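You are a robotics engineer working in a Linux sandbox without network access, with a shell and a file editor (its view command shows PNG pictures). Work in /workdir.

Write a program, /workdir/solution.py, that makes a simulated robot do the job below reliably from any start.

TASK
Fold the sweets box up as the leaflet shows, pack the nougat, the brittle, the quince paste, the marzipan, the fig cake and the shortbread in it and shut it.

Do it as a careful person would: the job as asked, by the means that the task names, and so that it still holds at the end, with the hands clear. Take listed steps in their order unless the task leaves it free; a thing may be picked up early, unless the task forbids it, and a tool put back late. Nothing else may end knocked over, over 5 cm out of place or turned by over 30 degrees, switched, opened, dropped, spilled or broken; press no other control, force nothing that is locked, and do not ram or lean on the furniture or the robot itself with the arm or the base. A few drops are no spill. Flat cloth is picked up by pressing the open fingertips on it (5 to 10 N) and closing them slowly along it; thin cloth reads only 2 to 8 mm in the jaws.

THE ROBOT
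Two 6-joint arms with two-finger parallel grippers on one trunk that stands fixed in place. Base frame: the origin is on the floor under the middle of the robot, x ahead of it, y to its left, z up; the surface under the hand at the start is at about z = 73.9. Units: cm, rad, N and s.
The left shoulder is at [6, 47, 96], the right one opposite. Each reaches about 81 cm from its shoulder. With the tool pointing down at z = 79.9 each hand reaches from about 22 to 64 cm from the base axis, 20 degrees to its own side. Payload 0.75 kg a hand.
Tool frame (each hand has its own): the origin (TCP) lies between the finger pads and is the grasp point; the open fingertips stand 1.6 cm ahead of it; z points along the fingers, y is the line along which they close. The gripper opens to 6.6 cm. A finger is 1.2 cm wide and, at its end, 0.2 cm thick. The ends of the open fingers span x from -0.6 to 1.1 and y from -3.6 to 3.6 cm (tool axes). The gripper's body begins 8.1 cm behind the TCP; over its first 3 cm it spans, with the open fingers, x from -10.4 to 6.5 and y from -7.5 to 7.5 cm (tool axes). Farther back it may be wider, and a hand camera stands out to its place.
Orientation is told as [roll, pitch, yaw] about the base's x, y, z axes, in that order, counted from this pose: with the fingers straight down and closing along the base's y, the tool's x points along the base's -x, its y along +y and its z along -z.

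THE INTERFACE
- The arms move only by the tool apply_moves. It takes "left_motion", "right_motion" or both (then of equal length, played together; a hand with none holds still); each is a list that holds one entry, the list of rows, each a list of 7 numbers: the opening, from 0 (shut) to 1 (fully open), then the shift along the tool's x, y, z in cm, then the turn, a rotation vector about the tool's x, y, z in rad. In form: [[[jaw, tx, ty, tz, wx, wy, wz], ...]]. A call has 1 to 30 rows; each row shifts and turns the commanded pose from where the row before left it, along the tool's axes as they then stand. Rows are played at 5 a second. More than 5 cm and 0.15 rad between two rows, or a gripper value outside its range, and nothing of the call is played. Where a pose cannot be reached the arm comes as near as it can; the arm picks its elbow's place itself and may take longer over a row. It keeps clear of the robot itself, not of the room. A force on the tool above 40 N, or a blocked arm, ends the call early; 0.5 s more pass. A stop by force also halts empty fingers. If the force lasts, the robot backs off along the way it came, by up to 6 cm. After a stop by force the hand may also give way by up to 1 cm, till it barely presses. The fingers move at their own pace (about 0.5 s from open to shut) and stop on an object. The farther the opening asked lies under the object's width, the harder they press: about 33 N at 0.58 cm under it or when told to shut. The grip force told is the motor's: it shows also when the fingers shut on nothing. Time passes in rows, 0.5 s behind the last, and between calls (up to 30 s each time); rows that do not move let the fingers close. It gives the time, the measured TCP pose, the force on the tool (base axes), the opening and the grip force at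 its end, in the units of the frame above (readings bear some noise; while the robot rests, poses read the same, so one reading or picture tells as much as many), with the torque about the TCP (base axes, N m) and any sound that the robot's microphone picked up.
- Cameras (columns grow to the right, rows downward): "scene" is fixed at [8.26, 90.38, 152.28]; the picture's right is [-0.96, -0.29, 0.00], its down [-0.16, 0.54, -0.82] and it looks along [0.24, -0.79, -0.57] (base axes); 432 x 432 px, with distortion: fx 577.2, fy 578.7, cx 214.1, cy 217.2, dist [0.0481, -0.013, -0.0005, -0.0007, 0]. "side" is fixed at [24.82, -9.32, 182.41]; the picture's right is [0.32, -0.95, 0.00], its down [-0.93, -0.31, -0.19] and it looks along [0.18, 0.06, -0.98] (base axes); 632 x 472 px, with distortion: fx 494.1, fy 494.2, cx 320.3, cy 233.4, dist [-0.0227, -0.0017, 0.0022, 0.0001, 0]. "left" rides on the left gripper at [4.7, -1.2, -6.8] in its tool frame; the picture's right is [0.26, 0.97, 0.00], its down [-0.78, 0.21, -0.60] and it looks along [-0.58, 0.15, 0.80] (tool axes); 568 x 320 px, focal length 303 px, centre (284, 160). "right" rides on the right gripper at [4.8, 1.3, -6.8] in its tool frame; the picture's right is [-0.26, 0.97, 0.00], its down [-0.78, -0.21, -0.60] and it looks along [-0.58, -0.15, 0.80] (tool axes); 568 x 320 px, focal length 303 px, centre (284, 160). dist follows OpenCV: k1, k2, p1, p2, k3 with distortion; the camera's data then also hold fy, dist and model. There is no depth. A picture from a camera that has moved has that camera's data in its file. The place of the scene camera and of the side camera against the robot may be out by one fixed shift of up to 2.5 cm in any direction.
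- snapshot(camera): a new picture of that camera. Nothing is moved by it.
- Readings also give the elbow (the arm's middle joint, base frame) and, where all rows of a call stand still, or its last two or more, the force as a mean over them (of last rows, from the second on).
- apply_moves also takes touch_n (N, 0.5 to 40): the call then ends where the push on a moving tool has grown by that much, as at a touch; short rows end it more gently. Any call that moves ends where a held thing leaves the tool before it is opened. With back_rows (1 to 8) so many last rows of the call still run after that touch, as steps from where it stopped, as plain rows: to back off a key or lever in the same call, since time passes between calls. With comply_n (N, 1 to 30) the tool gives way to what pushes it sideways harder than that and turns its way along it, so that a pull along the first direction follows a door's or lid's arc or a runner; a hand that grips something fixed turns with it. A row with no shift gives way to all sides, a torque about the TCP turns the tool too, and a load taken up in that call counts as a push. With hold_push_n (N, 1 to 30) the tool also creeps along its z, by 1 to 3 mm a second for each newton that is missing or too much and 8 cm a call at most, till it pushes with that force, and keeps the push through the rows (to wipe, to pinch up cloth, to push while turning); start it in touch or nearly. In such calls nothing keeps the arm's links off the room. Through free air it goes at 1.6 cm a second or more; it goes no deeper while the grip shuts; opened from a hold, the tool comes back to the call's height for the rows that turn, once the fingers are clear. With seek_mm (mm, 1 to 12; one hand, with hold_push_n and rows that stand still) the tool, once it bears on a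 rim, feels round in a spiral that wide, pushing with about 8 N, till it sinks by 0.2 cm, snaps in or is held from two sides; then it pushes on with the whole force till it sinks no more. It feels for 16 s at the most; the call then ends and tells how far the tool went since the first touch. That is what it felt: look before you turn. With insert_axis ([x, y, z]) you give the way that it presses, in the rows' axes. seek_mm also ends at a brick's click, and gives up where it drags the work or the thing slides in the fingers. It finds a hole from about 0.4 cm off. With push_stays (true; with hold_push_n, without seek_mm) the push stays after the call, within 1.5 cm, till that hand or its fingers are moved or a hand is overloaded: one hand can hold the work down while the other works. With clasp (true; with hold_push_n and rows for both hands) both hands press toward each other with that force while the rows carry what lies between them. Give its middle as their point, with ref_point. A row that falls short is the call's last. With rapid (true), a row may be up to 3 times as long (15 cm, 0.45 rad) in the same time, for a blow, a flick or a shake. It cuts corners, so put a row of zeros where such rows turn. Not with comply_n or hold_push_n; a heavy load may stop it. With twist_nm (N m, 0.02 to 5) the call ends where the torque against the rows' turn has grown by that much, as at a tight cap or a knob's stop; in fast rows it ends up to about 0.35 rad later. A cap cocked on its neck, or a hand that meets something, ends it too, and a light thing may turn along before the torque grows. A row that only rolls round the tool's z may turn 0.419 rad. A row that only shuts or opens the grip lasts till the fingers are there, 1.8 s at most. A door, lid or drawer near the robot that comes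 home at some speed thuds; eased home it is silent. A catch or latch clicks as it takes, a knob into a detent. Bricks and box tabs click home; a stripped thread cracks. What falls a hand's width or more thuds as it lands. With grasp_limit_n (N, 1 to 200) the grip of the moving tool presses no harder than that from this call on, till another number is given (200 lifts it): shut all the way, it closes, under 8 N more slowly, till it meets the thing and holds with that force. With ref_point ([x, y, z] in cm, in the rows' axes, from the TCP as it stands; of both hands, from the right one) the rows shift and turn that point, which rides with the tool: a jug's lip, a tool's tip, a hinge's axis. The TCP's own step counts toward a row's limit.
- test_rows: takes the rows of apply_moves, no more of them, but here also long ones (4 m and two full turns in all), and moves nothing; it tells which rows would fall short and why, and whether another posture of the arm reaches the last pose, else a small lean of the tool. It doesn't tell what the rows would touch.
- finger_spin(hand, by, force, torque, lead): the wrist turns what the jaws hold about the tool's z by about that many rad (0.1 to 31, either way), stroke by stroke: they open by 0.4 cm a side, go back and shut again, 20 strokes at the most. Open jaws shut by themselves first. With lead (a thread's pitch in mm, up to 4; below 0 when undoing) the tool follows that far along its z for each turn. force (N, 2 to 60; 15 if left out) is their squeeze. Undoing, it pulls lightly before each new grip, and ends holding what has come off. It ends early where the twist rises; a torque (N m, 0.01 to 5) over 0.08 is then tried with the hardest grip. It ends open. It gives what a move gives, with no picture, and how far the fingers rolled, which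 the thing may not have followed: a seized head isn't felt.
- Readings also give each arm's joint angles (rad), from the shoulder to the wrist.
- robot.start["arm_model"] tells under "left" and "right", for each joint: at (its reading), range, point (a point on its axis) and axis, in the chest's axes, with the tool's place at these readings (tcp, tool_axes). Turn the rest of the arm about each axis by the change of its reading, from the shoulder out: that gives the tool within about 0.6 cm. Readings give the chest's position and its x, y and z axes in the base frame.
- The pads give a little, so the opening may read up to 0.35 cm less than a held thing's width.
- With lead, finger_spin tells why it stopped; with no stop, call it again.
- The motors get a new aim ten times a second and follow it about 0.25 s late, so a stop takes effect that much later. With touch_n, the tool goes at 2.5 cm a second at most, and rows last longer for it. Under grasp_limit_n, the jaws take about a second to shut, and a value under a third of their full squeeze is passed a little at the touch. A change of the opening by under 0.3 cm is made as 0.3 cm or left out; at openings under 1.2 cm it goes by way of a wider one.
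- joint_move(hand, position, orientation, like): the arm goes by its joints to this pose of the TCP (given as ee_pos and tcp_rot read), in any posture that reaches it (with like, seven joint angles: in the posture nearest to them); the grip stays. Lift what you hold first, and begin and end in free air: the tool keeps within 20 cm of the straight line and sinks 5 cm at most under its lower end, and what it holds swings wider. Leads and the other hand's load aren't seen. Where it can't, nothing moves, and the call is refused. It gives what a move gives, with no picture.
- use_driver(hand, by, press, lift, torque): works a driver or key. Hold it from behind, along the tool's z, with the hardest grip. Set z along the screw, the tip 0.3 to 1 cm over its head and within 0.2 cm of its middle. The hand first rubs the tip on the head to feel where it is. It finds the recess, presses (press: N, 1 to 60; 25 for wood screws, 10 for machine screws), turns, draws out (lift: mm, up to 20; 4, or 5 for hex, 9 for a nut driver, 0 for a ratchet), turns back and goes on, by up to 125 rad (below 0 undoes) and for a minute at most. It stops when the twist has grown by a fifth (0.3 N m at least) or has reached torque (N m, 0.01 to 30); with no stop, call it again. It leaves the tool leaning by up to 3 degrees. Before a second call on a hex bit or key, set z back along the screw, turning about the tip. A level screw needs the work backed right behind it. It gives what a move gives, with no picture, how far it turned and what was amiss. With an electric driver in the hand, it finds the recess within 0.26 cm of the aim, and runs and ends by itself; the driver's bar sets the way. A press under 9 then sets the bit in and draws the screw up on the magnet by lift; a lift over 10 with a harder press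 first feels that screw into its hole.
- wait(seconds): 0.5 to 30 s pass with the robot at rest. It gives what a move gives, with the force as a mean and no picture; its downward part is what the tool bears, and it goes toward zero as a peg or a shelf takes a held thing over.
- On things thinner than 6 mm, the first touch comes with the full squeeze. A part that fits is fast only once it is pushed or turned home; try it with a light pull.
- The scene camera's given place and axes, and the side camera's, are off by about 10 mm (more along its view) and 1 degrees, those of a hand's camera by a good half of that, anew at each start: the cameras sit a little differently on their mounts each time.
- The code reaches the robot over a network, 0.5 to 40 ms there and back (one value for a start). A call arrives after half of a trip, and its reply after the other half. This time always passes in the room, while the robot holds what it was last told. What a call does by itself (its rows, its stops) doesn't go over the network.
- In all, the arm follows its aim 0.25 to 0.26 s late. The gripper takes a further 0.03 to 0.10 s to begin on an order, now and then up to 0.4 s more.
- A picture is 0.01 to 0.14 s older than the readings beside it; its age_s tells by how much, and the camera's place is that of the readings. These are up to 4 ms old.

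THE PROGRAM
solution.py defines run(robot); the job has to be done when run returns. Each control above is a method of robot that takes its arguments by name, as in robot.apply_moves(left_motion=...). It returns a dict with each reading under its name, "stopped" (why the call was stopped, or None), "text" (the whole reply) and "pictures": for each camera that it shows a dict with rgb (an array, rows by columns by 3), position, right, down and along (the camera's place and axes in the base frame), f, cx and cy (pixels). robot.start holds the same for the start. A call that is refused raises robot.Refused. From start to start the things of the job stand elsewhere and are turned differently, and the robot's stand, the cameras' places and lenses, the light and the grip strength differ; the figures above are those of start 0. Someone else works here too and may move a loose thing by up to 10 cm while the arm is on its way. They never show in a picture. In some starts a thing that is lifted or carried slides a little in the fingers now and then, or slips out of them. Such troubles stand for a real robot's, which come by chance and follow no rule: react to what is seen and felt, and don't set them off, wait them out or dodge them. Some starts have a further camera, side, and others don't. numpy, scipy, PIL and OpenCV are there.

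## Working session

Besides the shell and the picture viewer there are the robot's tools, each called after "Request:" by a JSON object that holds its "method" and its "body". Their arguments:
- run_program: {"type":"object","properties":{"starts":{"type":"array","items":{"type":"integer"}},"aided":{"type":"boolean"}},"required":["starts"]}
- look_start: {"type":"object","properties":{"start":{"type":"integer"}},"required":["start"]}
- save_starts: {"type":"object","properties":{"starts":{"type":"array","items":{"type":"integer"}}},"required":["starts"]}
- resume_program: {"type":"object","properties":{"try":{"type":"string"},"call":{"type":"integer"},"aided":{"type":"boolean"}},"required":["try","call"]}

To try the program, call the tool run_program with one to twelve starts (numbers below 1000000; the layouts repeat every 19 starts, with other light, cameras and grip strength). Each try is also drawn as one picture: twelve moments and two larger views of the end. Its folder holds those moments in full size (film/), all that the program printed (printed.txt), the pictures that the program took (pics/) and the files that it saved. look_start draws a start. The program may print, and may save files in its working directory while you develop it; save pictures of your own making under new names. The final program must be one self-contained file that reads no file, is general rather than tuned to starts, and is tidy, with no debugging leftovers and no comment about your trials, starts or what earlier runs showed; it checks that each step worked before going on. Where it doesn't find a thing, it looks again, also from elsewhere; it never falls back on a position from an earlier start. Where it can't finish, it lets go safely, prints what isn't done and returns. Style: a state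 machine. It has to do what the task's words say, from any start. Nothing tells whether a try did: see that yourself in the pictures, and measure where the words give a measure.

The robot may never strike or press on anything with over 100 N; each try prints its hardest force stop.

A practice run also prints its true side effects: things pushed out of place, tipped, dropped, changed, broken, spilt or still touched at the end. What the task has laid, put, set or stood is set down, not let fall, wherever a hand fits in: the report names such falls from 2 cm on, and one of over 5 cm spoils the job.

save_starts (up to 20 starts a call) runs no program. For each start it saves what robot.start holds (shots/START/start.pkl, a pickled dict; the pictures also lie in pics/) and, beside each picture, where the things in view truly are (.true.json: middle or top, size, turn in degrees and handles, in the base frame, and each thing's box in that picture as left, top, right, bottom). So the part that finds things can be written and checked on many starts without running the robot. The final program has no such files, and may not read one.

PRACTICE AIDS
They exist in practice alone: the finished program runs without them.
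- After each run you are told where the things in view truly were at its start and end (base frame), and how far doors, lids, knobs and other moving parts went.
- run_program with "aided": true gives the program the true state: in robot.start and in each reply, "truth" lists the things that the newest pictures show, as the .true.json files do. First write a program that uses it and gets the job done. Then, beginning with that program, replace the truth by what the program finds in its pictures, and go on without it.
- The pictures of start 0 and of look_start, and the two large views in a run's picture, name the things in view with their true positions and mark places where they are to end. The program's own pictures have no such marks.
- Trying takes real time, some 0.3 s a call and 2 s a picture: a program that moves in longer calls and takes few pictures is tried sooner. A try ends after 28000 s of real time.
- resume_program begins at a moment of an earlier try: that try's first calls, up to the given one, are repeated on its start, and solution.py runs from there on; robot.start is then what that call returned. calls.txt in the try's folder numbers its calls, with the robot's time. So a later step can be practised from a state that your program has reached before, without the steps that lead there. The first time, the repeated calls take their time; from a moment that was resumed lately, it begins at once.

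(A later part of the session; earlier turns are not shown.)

```bash
cd /workdir; cut -c1-210 runs/096_start3/dbg.txt | grep -v "picture.rise\|hover.trim"
```

```text
=== ('tip',) call 207 sim 324 real 0 at 16:19:11 pics 0
208 325s hover.rise r[ -7.1 -17.9  23.2]e[ 0.1 -0.1  0.5] F[2 0 0] j2.98 
209 327s jump.swing r[ 8.2 10.3 11.1] F[-8 -5 -1] j2.98 
210 327s pinch.hover r[ 8.4 10.4  8.3]e[-0.   0.1  0.1] F[1 1 1] j2.98 
213 331s tip.pinch r[ 7.3 10.3  3.3]e[0.1 0.  0. ] F[-2 -1  6] j0.19 
214 338s _run_code.tip r[ 7.2 -4.4 20.1]e[ -0.  -14.7  16.8] F[ 3  0 -2] j0.19 
215 340s _run_code.tip r[ 7.2 10.2  3.5]e[-0.  -0.1  0.2] F[-7 -5  1] j0.19 
216 342s tip.release r[ 8.8 10.1  9.9]e[-0.1 -0.2 -0.2] F[ 0  0 -2] j2.48 
218 346s jump.swing r[ -4.5 -30.3  26.6] F[ 4 -2  1] j6.54 
   fit 219 q0.94 n203 d1.2 x=37.7 y=-24.6 y=-1.1 bw=25.7 l=-1.8 | TRUE [38.3, -24.7] -1.0 t0 l=-1 nfe=80 ffe=81
=== ('curl',) call 219 sim 346 real 41 at 16:19:52 pics 1
220 350s jump.swing r[-10.7  12.1  26.3] F[-3 -4 -2] j6.54 
   fit 221 q0.85 n182 d7.1 x=37.9 y=-24.8 y=-1.3 fw=4.9 iw=0.1 | TRUE [38.3, -24.7] -1.0 t0 ns=80 nfe=80 nbe=92 fs=80 ffe=81
222 351s jump.swing r[-15.1   4.5  26.7] F[2 4 1] j6.54 
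   fit 223 q0.85 n176 d4.0 x=38.0 y=-24.7 y=-1.4 fw=2.2 iw=0.2 | TRUE [38.3, -24.7] -1.0 t0 bw=25 ns=80 nfe=80 nbe=92 fs=80 ffe=81
224 352s hover.rise r[-15.2   4.2  26.5]e[ 0.  -0.1  0.4] F[2 4 1] j3.94 
225 354s jump.swing r[11.5 -1.2 12.2] F[-7 -4 -1] j3.94 
226 355s pinch.hover r[11.9 -1.1  7.5]e[ 0.3 -0.1  0.5] F[1 0 2] j3.94 
229 359s take_side.pinch r[10.3 -1.1  2.1]e[-0.2 -0.1 -0. ] F[3 1 6] j0.19 
230 360s curl.take_side r[ 9.8 -1.   2.3]e[-0.4  0.  -0.3] F[ 4  2 -3] j0.19 
231 361s take_side.trim r[ 9.9 -1.1  2.4]e[-0.3 -0.  -0.2] F[-4 -2  0] j0.19 
232 362s hover.rise l[-0.4 30.9  9.8]e[-0.4 -0.   0.3] F[-1  0 -1] j6.6 
233 363s jump.swing l[-3.4 21.1  8.9] F[-3  2  2] j6.6 
234 364s hover.hover l[-3.1 21.   5.4]e[-0.1 -0.2 -0.2] F[-3  4  2] j6.6 
237 367s _run_code.curl r[10.1 -1.2  7.5]e[-0.2 -0.2 -0.1] F[-1  0 -4] j0.19 
238 368s _run_code.curl l[-2.4 16.4  4.3]e[0.6 0.8 0.1] F[-3  5  2] j6.6 
239 370s _run_code.curl r[10.5 -1.4  3.2]e[ 0.3 -0.4  0.1] F[ 2 -1  3] j0.19 
240 372s curl.release r[10.4 -1.   9.7]e[-0.1 -0.  -0.5] F[-1  0 -3] j4.0 
241 373s hover.rise r[10.4 -1.  17.7]e[-0.   0.  -0.3] F[ 0  0 -3] j0.0 
242 375s jump.swing r[-2.  -2.4 18.4] F[5 2 0] j0.0 
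243 377s hold_floor.hover r[-1.8 -2.5  5.2]e[0.2 0.  0.7] F[ 1 -1  2] j0.0 
246 380s curl.hold_floor r[-2.1 -2.4  0.7]e[-0.1  0.1  0.2] F[-4 -2 26] j0.0 
247 381s curl.hold_floor r[-2.1 -2.4  0.7]e[-0.1  0.1  0.2] F[-5 -1 25] j0.0 
248 386s _run_code.curl l[-6.  42.8 19.2]e[0.  0.1 0.6] F[ 5 -2 -2] j6.6 
249 387s _run_code.curl r[-2.  -2.3  0.8]e[0.  0.2 0.2] F[-8 -6 20] j0.0 
251 391s jump.swing r[-11.1  12.5  25.5] F[-2 -5 -3] j6.6 
   fit 252 q0.92 n181 d3.1 x=39.8 y=-25.4 y=-0.1 fw=31.1 iw=3.6 | TRUE [40.5, -25.5] 1.0 t0 fw=29 wt=1 iw=1 bw=23 ns=78 nfe=81 nbe=92 fs=78 ffe=80
=== ('crease',) call 252 sim 391 real 132 at 16:21:23 pics 4
253 392s hover.rise r[-13.   12.8  25.6]e[-0.3  0.1 -0.5] F[-2 -3 -1] j4.5 
254 394s jump.swing r[-0.6 17.8  7.2] F[-6 -8  0] j4.5 
255 394s pinch.hover r[-0.5 17.9  7. ]e[-0.5  0.  -0.9] F[-7 -9  1] j4.5 
258 398s crease.pinch r[-0.1 15.8  3.6]e[-0.1 -0.2 -0.2] F[2 2 1] j0.19 
259 405s _run_code.crease r[-1.1 12.8  1.3]e[-1.1 -1.  -1.4] F[-4 -2  6] j0.19 
260 408s _run_code.crease r[-1.1 12.8  1.3]e[-1.1 -1.  -1.4] F[-3 -2  5] j0.19 
261 412s _run_code.crease r[-6.2 25.9  4.2]e[-0.3 -0.5 -0.3] F[-5 -6  2] j0.19 
262 413s crease.trim r[-6.  26.4  4.5]e[-0.1 -0.  -0.1] F[-4 -6  1] j0.19 
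263 415s crease.release r[-5.9 25.2 12.3]e[-0.   0.1 -0.1] F[ 0  2 -2] j2.98 
265 417s jump.swing r[-10.9  12.5  26.1] F[3 9 1] j6.57 
   fit 266 q0.85 n231 d1.7 x=34.0 y=-13.9 y=-0.9 fw=20.8 iw=75.7 | TRUE [34.3, -13.8] -1.0 t0 fw=21 wt=5 iw=71 ns=78 nfe=81 nbe=92 fs=78 ffe=80
=== ('roll_in',) call 266 sim 417 real 207 at 16:22:39 pics 5
267 418s hover.rise r[-11.2  12.7  26.1]e[-0.2 -0.1 -0. ] F[ 0  2 -2] j0.0 
268 420s jump.swing r[-1.9 -2.3 18.5] F[4 3 0] j0.0 
269 422s hold_floor.hover r[-1.7 -2.2  4.8]e[0.3 0.3 0.2] F[0 1 2] j0.0 
272 425s roll_in.hold_floor r[-2.2 -2.7  0.7]e[-0.2 -0.2  0.2] F[-1 -1 13] j0.0 
273 426s roll_in.hold_floor r[-2.2 -2.7  0.7]e[-0.2 -0.2  0.1] F[ 1  3 16] j0.0 
274 427s jump.swing l[-3.2 16.7 12.3] F[-3  3  1] j6.6 
275 428s roll_in.hover l[-2.8 16.9  6.1]e[0.2 0.3 0.4] F[0 1 2] j6.6 
278 431s _run_code.roll_in l[-1.3 10.3  7. ]e[1.7 1.4 2. ] F[0 1 2] j6.6 stopped in row 7 (left hand): the force on the tool passed its limit at 43 N (the readings are from after the stop); the commanded pose i
!!! ('roll_in',): apply_moves ended early: stopped in row 7 (left hand): the force on the tool passed its limit at 43 N (the readings are from after the stop); the commanded pose is now the measured one
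279 433s let_go.release r[-1.4 -5.2  5. ]e[0.1 0.2 0.7] F[ 3  2 -4] j1.49  stops so far: 1, the hardest at 43 N
280 435s let_go.rise r[-1.8 -5.2 24.5]e[-0.3  0.2  0.5] F[ 0  0 -3] j1.49  stops so far: 1, the hardest at 43 N
281 436s let_go.swing r[-1.7 -5.4 24.5] F[2 1 2] j1.49  stops so far: 1, the hardest at 43 N
282 437s let_go.release l[-1.9 12.9 10.2]e[-0.5 -0.2  0.3] F[ 2 -4 -4] j6.6  stops so far: 1, the hardest at 43 N
283 438s let_go.rise l[-2.  13.1 20.4]e[-0.6  0.   0.4] F[ 0  0 -3] j6.6  stops so far: 1, the hardest at 43 N
284 439s let_go.swing l[-1.9 13.  20.2] F[-3  4  0] j6.6  stops so far: 1, the hardest at 43 N
=== ('roll_in',) call 284 sim 439 real 252 at 16:23:24 pics 5
286 442s jump.swing r[-11.   12.1  25.9] F[-3 -7 -2] j6.57  stops so far: 1, the hardest at 43 N
   fit 287 q0.91 n238 d1.5 x=34.4 y=-16.2 y=-3.1 fw=26.1 iw=76.1 | TRUE [34.8, -16.3] -3.0 t0 fw=25 wt=5 iw=72 ns=78 nfe=81 nbe=92 fs=78 ffe=80
288 443s hover.rise r[-11.9  14.   25.9]e[-0.2 -0.2 -0.2] F[-3 -7 -2] j0.0  stops so far: 1, the hardest at 43 N
289 445s jump.swing r[-2.2 -2.5 18.2] F[ 5  3 -1] j0.0  stops so far: 1, the hardest at 43 N
290 447s hold_floor.hover r[-2.2 -2.3  4.7]e[-0.2  0.2  0.2] F[0 1 2] j0.0  stops so far: 1, the hardest at 43 N
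293 450s roll_in.hold_floor r[-2.  -2.7  0.7]e[ 0.  -0.2  0.2] F[-1 -2 13] j0.0  stops so far: 1, the hardest at 43 N
294 451s roll_in.hold_floor r[-2.  -2.7  0.7]e[ 0.  -0.2  0.1] F[-1  0 21] j0.0  stops so far: 1, the hardest at 43 N
295 452s roll_in.hover l[-3.4 16.4  5.9]e[-0.4 -0.1  0.1] F[ 1 -1  1] j6.6  stops so far: 1, the hardest at 43 N
298 457s _run_code.roll_in l[-1.8  9.4  5.7]e[1.2 0.5 0.6] F[-4 10 15] j3.72  stops so far: 1, the hardest at 43 N
299 458s _run_code.roll_in l[-1.8 10.4  4.5]e[ 1.3  1.5 -1.1] F[-5 12  9] j3.78  stops so far: 1, the hardest at 43 N
300 460s _run_code.roll_in l[-1.8 10.9  2.5]e[ 1.3  2.  -1.8] F[-2 10  5] j3.72  stops so far: 1, the hardest at 43 N
301 461s _run_code.roll_in l[-1.8 11.1  0.9]e[ 1.3  1.7 -1.5] F[-2  8  9] j2.6  stops so far: 1, the hardest at 43 N
302 462s _run_code.roll_in l[-1.8 10.9  0.6]e[ 1.3  1.5 -0.5] F[-4 12 20] j2.7  stops so far: 1, the hardest at 43 N
303 467s _run_code.roll_in l[-2.5 10.2  2.4]e[ 0.5  0.5 -0.6] F[ 1  0 -1] j0.0  stops so far: 1, the hardest at 43 N
!!! ('roll_in',): the left hand does not hold the card
304 469s let_go.release r[-2.1 -4.4  4. ]e[-0.1  0.  -0.1] F[ 3  2 -3] j1.49  stops so far: 1, the hardest at 43 N
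305 470s let_go.rise r[-2.2 -4.7 24. ]e[-0.2 -0.3 -0. ] F[ 1  0 -3] j1.49  stops so far: 1, the hardest at 43 N
306 471s let_go.swing r[-2.1 -4.7 24. ] F[ 0  1 -1] j1.49  stops so far: 1, the hardest at 43 N
307 473s let_go.release l[-3.  10.   6.2]e[-0.   0.3 -0.8] F[ 0 -1 -3] j1.49  stops so far: 1, the hardest at 43 N
308 474s let_go.rise l[-4.8 13.1 19.3]e[ 0.1 -0.1 -0.7] F[ 0 -1 -2] j1.49  stops so far: 1, the hardest at 43 N
309 475s let_go.swing l[-4.8 13.2 19.4] F[ 1 -2  0] j1.49  stops so far: 1, the hardest at 43 N
=== ('roll_in',) call 309 sim 475 real 306 at 16:24:18 pics 6
- joint_move REFUSED it found no way there; nothing moved
- joint_move REFUSED it found no way there; nothing moved
- joint_move REFUSED it found no way there; nothing moved
311 478s jump.swing r[-15.2   4.1  25.9] F[-2 -4 -3] j6.6  stops so far: 1, the hardest at 43 N
   fit 312 q0.74 n181 d2.1 x=34.6 y=-16.8 y=-5.2 fw=10.1 iw=95.0 | TRUE [34.9, -17.0] -5.0 t0 fw=12 wt=10 iw=89 ns=77 nfe=81 nbe=92 fs=76 ffe=80 fbe=91
313 479s hover.rise r[-15.5   4.1  25.9]e[ 0.  -0.3 -0.2] F[-1 -4 -2] j0.0  stops so far: 1, the hardest at 43 N
314 481s jump.swing r[-2.1 -2.7 18.1] F[3 2 0] j0.0  stops so far: 1, the hardest at 43 N
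315 483s hold_floor.hover r[-1.9 -2.9  4.5]e[ 0.1 -0.4 -0. ] F[0 0 2] j0.0  stops so far: 1, the hardest at 43 N
318 485s roll_in.hold_floor r[-2.  -2.3  0.7]e[0.  0.2 0.2] F[-4 -2 16] j0.0  stops so far: 1, the hardest at 43 N
319 486s roll_in.hold_floor r[-2.  -2.3  0.7]e[-0.   0.2  0.2] F[-1 -1 15] j0.0  stops so far: 1, the hardest at 43 N
320 487s hover.rise l[-5.5 13.6 19.6]e[ 0.1  0.1 -0.4] F[-2  4 -2] j6.57  stops so far: 1, the hardest at 43 N
321 489s jump.swing l[-2.9 16.4 11.8] F[ 4 -5 -1] j6.57  stops so far: 1, the hardest at 43 N
322 490s roll_in.hover l[-2.9 16.5  5.7]e[ 0.1 -0.1 -0.1] F[ 0 -1  1] j6.57  stops so far: 1, the hardest at 43 N
325 496s _run_code.roll_in l[-3.   9.4  4.4]e[ 0.   0.5 -0.7] F[-4  8  1] j3.63  stops so far: 1, the hardest at 43 N
326 497s _run_code.roll_in l[-2.6 10.2  2.9]e[ 0.5  1.3 -1.4] F[-4  8  1] j3.63  stops so far: 1, the hardest at 43 N
327 498s _run_code.roll_in l[-2.6 10.9  1.1]e[ 0.6  1.6 -1.6] F[-4  9  2] j2.64  stops so far: 1, the hardest at 43 N
328 499s _run_code.roll_in l[-2.5 11.1  0.3]e[ 0.7  1.7 -0.8] F[-6 12 16] j2.73  stops so far: 1, the hardest at 43 N
!!! ('roll_in',): the left hand cannot reach [32.5 -7.1  1. ]
329 501s let_go.release r[-1.7 -4.   4.2]e[0.3 0.4 0.1] F[ 3  3 -4] j1.49  stops so far: 1, the hardest at 43 N
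330 503s let_go.rise r[-2.1 -4.3 24.3]e[-0.1  0.1  0.3] F[-1  0 -3] j1.49  stops so far: 1, the hardest at 43 N
331 503s let_go.swing r[-2.  -4.3 24.3] F[ 1 -1  0] j1.49  stops so far: 1, the hardest at 43 N
332 505s let_go.release l[-2.9 10.3  4.3]e[ 0.2  0.7 -0.8] F[ 0  0 -3] j4.22  stops so far: 1, the hardest at 43 N
333 507s let_go.rise l[-4.8 13.6 19.8]e[ 0.6  0.1 -0.2] F[ 1 -1 -4] j4.22  stops so far: 1, the hardest at 43 N
334 508s let_go.swing l[-4.8 13.6 19.6] F[ 4 -6  1] j4.22  stops so far: 1, the hardest at 43 N
=== ('roll_in',) call 334 sim 508 real 350 at 16:25:01 pics 7
=== end call 334 sim 508 real 350 at 16:25:01
```

View /workdir/runs/096_start3/film.png

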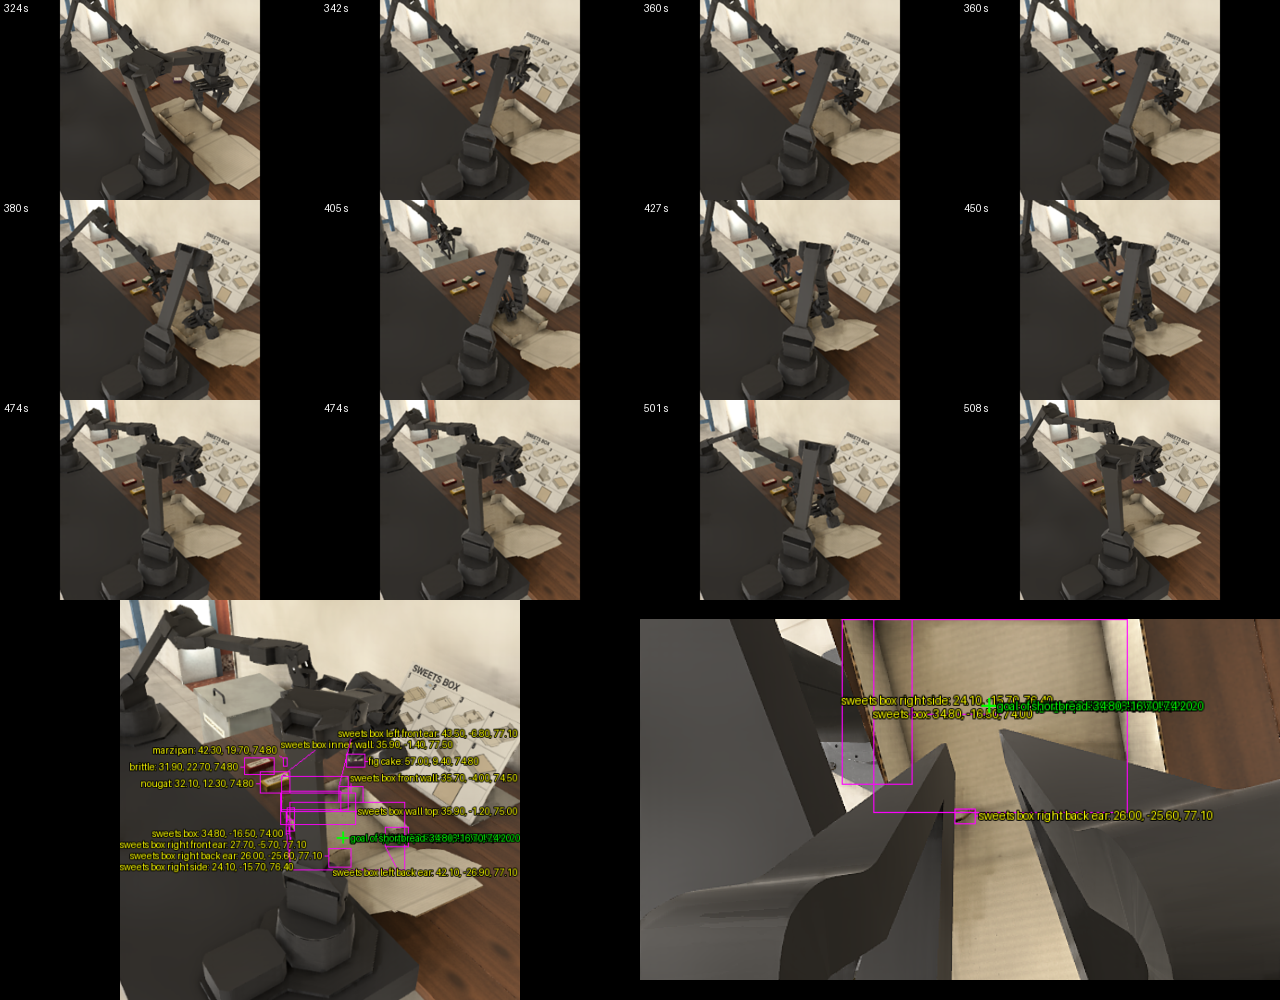

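```bash
cd /workdir; grep -n "def " dev/job.py; awk '/def fork/,/def click/' dev/job.py | head -90; ls runs | grep -E "06[5-9]|070"
```

```text
3:def loc(b,p): return (b.B.T@(p-b.c)).round(1)
4:def yawof(B): return deg(np.arctan2(B[1,0],B[0,0]))
5:def park(h):
8:    def __init__(s,h,P,lam=50):
11:    def at(s,t,f=O,**k):
13:    def tip(s): p,R=s.h.pose(); return p-3.47*R[:,1]*np.sign(R[:,1]@s.n)
14:    def near(s,t,z=1.5):
18:    def land(s,t,down=2):
20:def place(b,goal,yaw,P=12):
26:    def way(q,mk):
30:def press(h,p,P,**k):
32:def pin(b,u,v,P=15,tilt=20):
35:def stop(b,K,E):
37:def flift(b,K,E,w,nm,N=6,top=32,down=2):
45:    def __init__(s,b,name,H,D,w,h=None,tau=0):
48:    def set(s,c,B): s.H=c+B@A([*s.Hl,.15]); s.D=B@A([*s.Dl,0]); return s
49:    def at(s,a,r,side=0,off=O,**k):
52:def erect(b,F,P=10):
58:def roll(b,F,top=147,hold=10,r=2.6,end=88):
64:def release(b,h,jaw=4,z=9):
67:def carry(b,F,goal,yaw,r=2.6):
70:def prop_ear(b,sd):
79:def sweep(b,K,sd,top=60):
85:def wall(b,sd): return Fold(b,('right','left')[sd>0]+' side',(sd*10.15,-3),(-sd,0),4.9)
86:def prop_wall(b,F,K,E,lift=6):
89:def raise_ear(b,sd):
97:def spanner(b,sd,eps,top=60,hold=2):
99:    def at(a,e,s,sg,**k):
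108:def lpin(b,u,v,P=8,lam=42):
110:def unpin(b):
113:    def __init__(s,b,sd,fb):
116:    def at(s,a,e,r,d,tau=None,twist=0,**k):
120:    def choose(s,h,way):
124:def overfold(b,sd,a0,e0,top=142,hold=8):
138:def turn_ear(b,sd,fb,a0,e0=0):
144:def lift_ear(b,sd,pin,N=6,top=32,lam=12):
161:def erect2(b,F,P=9):
166:def move(b,sd,goal,yaw,a=82):
168:def chain(f,S,s):
170:def rpin(b,u,v,P=14,tilt=28):
173:def enter(b,sd,goal,yaw,u=-3):
177:def curl(b,K,u=-3):
183:def crease(b,f0,goal,yaw,top=146,low=14):
185:    def at(fw,psi,s=1.4,pose=None,**k):
196:def fork(b,u=-3):
198:    def at(v,z,lam,o,fv=0,fz=0,**k):
205:def sounds(r): return [l for l in r['text'].split('\n') if not l.startswith(('left','right','chest','time_s')) and 'so far' not in l]
206:def fork(b,u=-3):
208:    def at(v,z,lam,o,fv=0,fz=0,**k):
216:    def __init__(s,h,P,lam=50,o=6.6): super().__init__(h,P,lam); s.o=o; s.r=o/2+.17
217:    def at(s,t,f=O,**k):
219:    def tip(s): p,R=s.h.pose(); return p-s.r*R[:,1]*np.sign(R[:,1]@s.n)
220:    def near(s,t,z=1.5):
224:def lpin(b,u,v,P=12,lam=42):
226:def overfold(b,sd,a0,e0,top=140,hold=5):
243:def side(b,sd):
245:def fork(b,u=-3):
247:    def at(v,z,lam,o,fv=0,fz=0,**k):
250:    def tips():
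252:    def run(way):
265:def fstate(b,r=None):
268:def thumb(b,u=6,v=11.2,lam=58):
def fork(b,u=-3):
    h=b.L; V=b.B[:,1]; c,B=b.c.copy(),b.B.copy()
    def at(v,z,lam,o,fv=0,fz=0,**k):
        K=Blade(h,-V,lam); f=fv*V+fz*UP; r=o/2*K.n
        return dict(p=c+B@[u,v,z]-r,R=K.R,jaw=o,f=f,m=np.cross(r,f)/100,**k)
    h.path([at(19,10,35,4.8),at(18,6.8,35,4.8)]); h.trim()
    for way in ([at(13,7,35,4.8,n=3),at(10.5,7.2,35,4.8,-2,-1,n=2),at(9.3,7,35,4.8,-2,-2,n=2)],[at(7.4,6.6,32,4.6,-4,-3,n=3)],[at(7,5.5,25,4.5,-3,-5,n=3)],[at(7.1,3.8,12,3.9,0,-7,n=3)],[at(7.4,2,2,3.3,0,-7,n=3)],[at(7.9,1.3,0,2.7,0,-3,n=2),at(8.6,1.2,0,1.9,0,-1,n=2),at(9.4,1.2,0,.9,0,-1,n=2),dict(jaw=0,n=5)]):
        r=h.path(way,grasp_limit_n=200); b.snap('left'); b.snap('right'); print('fork',loc(b,h.pose()[0]),h.force().round(),h.opening(),b.last['left_finger_force'],b.state(),r['stopped'],[l for l in r['text'].split('\n') if 'sound' in l or 'click' in l])
    b.snap('scene'); release(b,h,4,10); b.snap('left'); print('released',b.state())
def sounds(r): return [l for l in r['text'].split('\n') if not l.startswith(('left','right','chest','time_s')) and 'so far' not in l]
def fork(b,u=-3):
    h=b.L; V=b.B[:,1]; c,B=b.c.copy(),b.B.copy()
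    def at(v,z,lam,o,fv=0,fz=0,**k):
        K=Blade(h,-V,lam); f=fv*V+fz*UP; r=(o/2+.1)*K.n
        return dict(p=c+B@[u,v,z]+r,R=K.R,jaw=o,f=f,m=np.cross(r,fz*UP)/100-np.cross(r,fv*V)/100,ramp=1,**k)
    h.path([at(19,9,44,6.6),at(18,3.4,44,6.6)]); h.trim()
    for way in ([at(13,3.4,44,6.6,n=3),at(10.8,4,44,6.6,-4,n=4)],[at(10.7,4,44,4.2,-3,-1,n=4)],[at(10.6,3.9,22,3.7,0,-8,n=4)],[at(10.5,3.2,8,3.6,1,-12,n=4)],[at(10.5,1,0,3.5,1,-12,n=4)],[at(10.5,1,0,2,0,-5,n=3),at(10.4,1,0,.9,0,-2,n=3),dict(jaw=0,n=5)]):
        r=h.path(way,grasp_limit_n=200); b.snap('left'); b.snap('right'); print('fork',loc(b,h.pose()[0]),h.force().round(),h.opening(),b.last['left_finger_force'],b.state(),r['stopped'],sounds(r))
    b.snap('scene'); release(b,h,4,10); b.snap('left'); print('released',b.state())
class Blade(Blade):
    def __init__(s,h,P,lam=50,o=6.6): super().__init__(h,P,lam); s.o=o; s.r=o/2+.17
    def at(s,t,f=O,**k):
        r=-s.r*s.n; return dict(p=A(t,float)-r,R=s.R,f=f,m=np.cross(r,f)/100,**k)
    def tip(s): p,R=s.h.pose(); return p-s.r*R[:,1]*np.sign(R[:,1]@s.n)
    def near(s,t,z=1.5):
        h=s.h
        if norm(lg(h.R.T@s.R))>.6 or norm(s.tip()-t)>12: h.hover(s.at(t),s.o,z=9)
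        h.path([s.at(t+z*UP,jaw=s.o)]); h.trim()
def lpin(b,u,v,P=12,lam=42):
    K=Blade(b.L,-b.B[:,1],lam,0); t=b.W(u,v,.3); K.near(t,2.5); b.L.path([K.at(t,n=2),K.at(t,-P*UP,n=3)]); return t
def overfold(b,sd,a0,e0,top=140,hold=5):
    h=b.R; E=Ear(b,sd,-1); out=[]; t0=deg(np.arctan2(cs(a0)[0]*cs(e0)[1],cs(a0)[1])); r,d=1.4,3.0; ax=-sd*E.V
    see=lambda t:out.append((t,h.opening(),round(h.force()[2]),b.ang(E.name),b.ang(E.side)))
    flat=lambda:[E.at(a0+t*(88-a0),e0*(1-t),r,d,t0*(1-t),twist=-12*t) for t in np.arange(1,5)/4]
    over=lambda r,d,top:[E.at(a,0,r,d,0,twist=-12*(a<115),f=-(2+6*(a-90)/50)*UP,m=ax*.4*(a-70)/70) for a in np.linspace(97,top,6)]
    turn=lambda:[E.at(90,e,2.4,3.6,0) for e in np.linspace(20,160,8)]
    E.choose(h,lambda:[E.at(a0,e0,r,d)]+flat()+over(r,d,top)+turn())
    w=E.at(a0,e0,r,d); back=lambda x,**k:dict(p=w['p']-x*w['R'][:,2],R=w['R'],**k)
    h.rise(11,jaw=3.5); h.jump(**back(8)); h.path([back(5)]); h.trim(); h.path([back(0,n=3),dict(jaw=0,n=3)],grasp_limit_n=200); see('grip')
    h.path(flat()+over(r,d,top-6)); see('over')
    h.path([E.at(a,0,r,d,0,f=O) for a in np.linspace(top-14,80,6)]); h.path([dict(jaw=1.5)]); h.path([E.at(80,0,3.1,2.4,0,jaw=1.5,n=2),dict(jaw=0,n=2)]); see('regrip')
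    h.path(over(3.1,2.4,top)); see('over'); R=h.R
    h.path([dict(E.at(a,0,3.1,2.4,0),R=R,f=-F*UP) for a,F in ((150,12),(158,16),(165,20),(165,20))]); see('press')
    b.last=b.r.wait(seconds=hold); see('held')
    h.path([dict(E.at(148,0,3.1,2.4,0),R=R,f=-5*UP,n=2)]+[E.at(a,0,3.1,2.4,0,f=O) for a in np.linspace(top-7,90,7)]); see('back'); h.path([dict(jaw=2)]); h.path([E.at(90,0,2.4,3.6,0,jaw=2,n=2),dict(jaw=0,n=2)]); see('regrip')
    h.path(turn()+[dict(n=5)]); see('turn')
    h.path([E.at(90,e,2.4,3.6,0) for e in np.linspace(150,85,4)]); release(b,h,2.5); b.snap('right'); print('overfold',*out,b.state())
def side(b,sd):
    nm=('right','left')[sd>0]; t=lpin(b,sd*7,18.5); e=lift_ear(b,sd,t); a=spanner(b,sd,e); overfold(b,sd,a,b.ang(nm+' back ear')); turn_ear(b,sd,1,b.ang(nm+' side')); unpin(b)
def fork(b,u=-3):
    h=b.L; V=b.B[:,1]; c,B=b.c.copy(),b.B.copy()
    def at(v,z,lam,o,fv=0,fz=0,**k):
        K=Blade(h,-V,lam); f=fv*V+fz*UP; r=(o/2+.1)*K.n
        return dict(p=c+B@[u,v,z]+r,R=K.R,jaw=o,f=f,m=np.cross(r,fz*UP)/100-np.cross(r,fv*V)/100,ramp=1,**k)
    def tips():
        p,R=h.pose(); n=R[:,1]*np.sign(-R[:,1]@V)*(h.opening()/2+.1); return (B.T@(p+n-c))[1:],(B.T@(p-n-c))[1:]
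    def run(way):
        r=h.path(way,grasp_limit_n=200); b.snap('left'); b.snap('scene'); t=b.truth
        print('up,low',*A(tips()).round(1),h.force().round()[1:],h.opening(),b.last['left_finger_force'],*[''.join(w[0] for w in n.split())+f"={t[n]['now']:.0f}"+'?'*(b.when[n]<b.last['time_s']-.3) for n in ('front wall','wall top','inner wall','right side','left side','right front ear','left front ear')],[s[:60] for s in sounds(r)])
    h.path([at(19,9,44,6.6),at(18,3.4,44,6.6)]); h.trim()
    run([at(13,3.4,44,6.6,n=3),at(10.6,4,44,6.6,-4,n=4)]); run([at(10.6,4,44,4.2,-3,-1,n=4)]); run([at(10.7,4.4,20,3.7,-1,-5,n=4)])
    lam=20
    for P in (9,12,15,15,18,18,18,18):
        up,low=tips(); z=up[1]; slope=deg(np.arcsin(np.clip((5.8-z)/3,0,.9))); o=max(2.6,.6+3.1*cs(slope)[0]); lam=max(lam-5,3)
        run([at(10.7,max(1,z-.3-o*cs(lam)[1]),lam,o,0,-P,n=3)])
        if z<1.8: break
    if tips()[0][1]<2.5:
        run([at(10.5,1,0,2,0,-5,n=3)]); run([at(10.4,1,0,.9,0,-2,n=3),dict(jaw=0,n=5)])
    b.snap('scene'); release(b,h,4,10); b.snap('left'); print('released',b.state())
def fstate(b,r=None):
    b.snap('left'); b.snap('right'); t=b.truth
    print(*[f"{h.h[0]} {loc(b,h.pose()[0])} {h.force().round()}" for h in (b.L,b.R)],b.L.opening(),*[''.join(w[0] for w in n.split())+f"={t[n]['now']:.0f}"+'?'*(b.when[n]<b.last['time_s']-.3) for n in ('front wall','wall top','inner wall','right side','left side','right front ear','left front ear') if n in t],[s[:80] for s in sounds(r)] if r else '')
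def thumb(b,u=6,v=11.2,lam=58):
    h=b.R; V=b.B[:,1]; K=Blade(h,V,lam,0); t=b.W(u,v,5.2)
    K.R=max((K.R,K.R@Rz(np.pi)),key=lambda R:h.margin([dict(p=t,R=R)])-R[0,0]*.2); dbg('x',K.R[:,0])
    h.jump(**K.at(t+4*UP-3*V)); h.path([K.at(t+1.8*UP)]); h.trim(); fstate(b,h.path([K.at(t,n=3),K.at(t,-4*UP,n=2)]))
    for P in (12,20,27): fstate(b,h.path([K.at(t,-P*UP,n=3)]))
    return K,t
065_start17
066_start17
067_start17
068_start17
069_start17
070_start17
```

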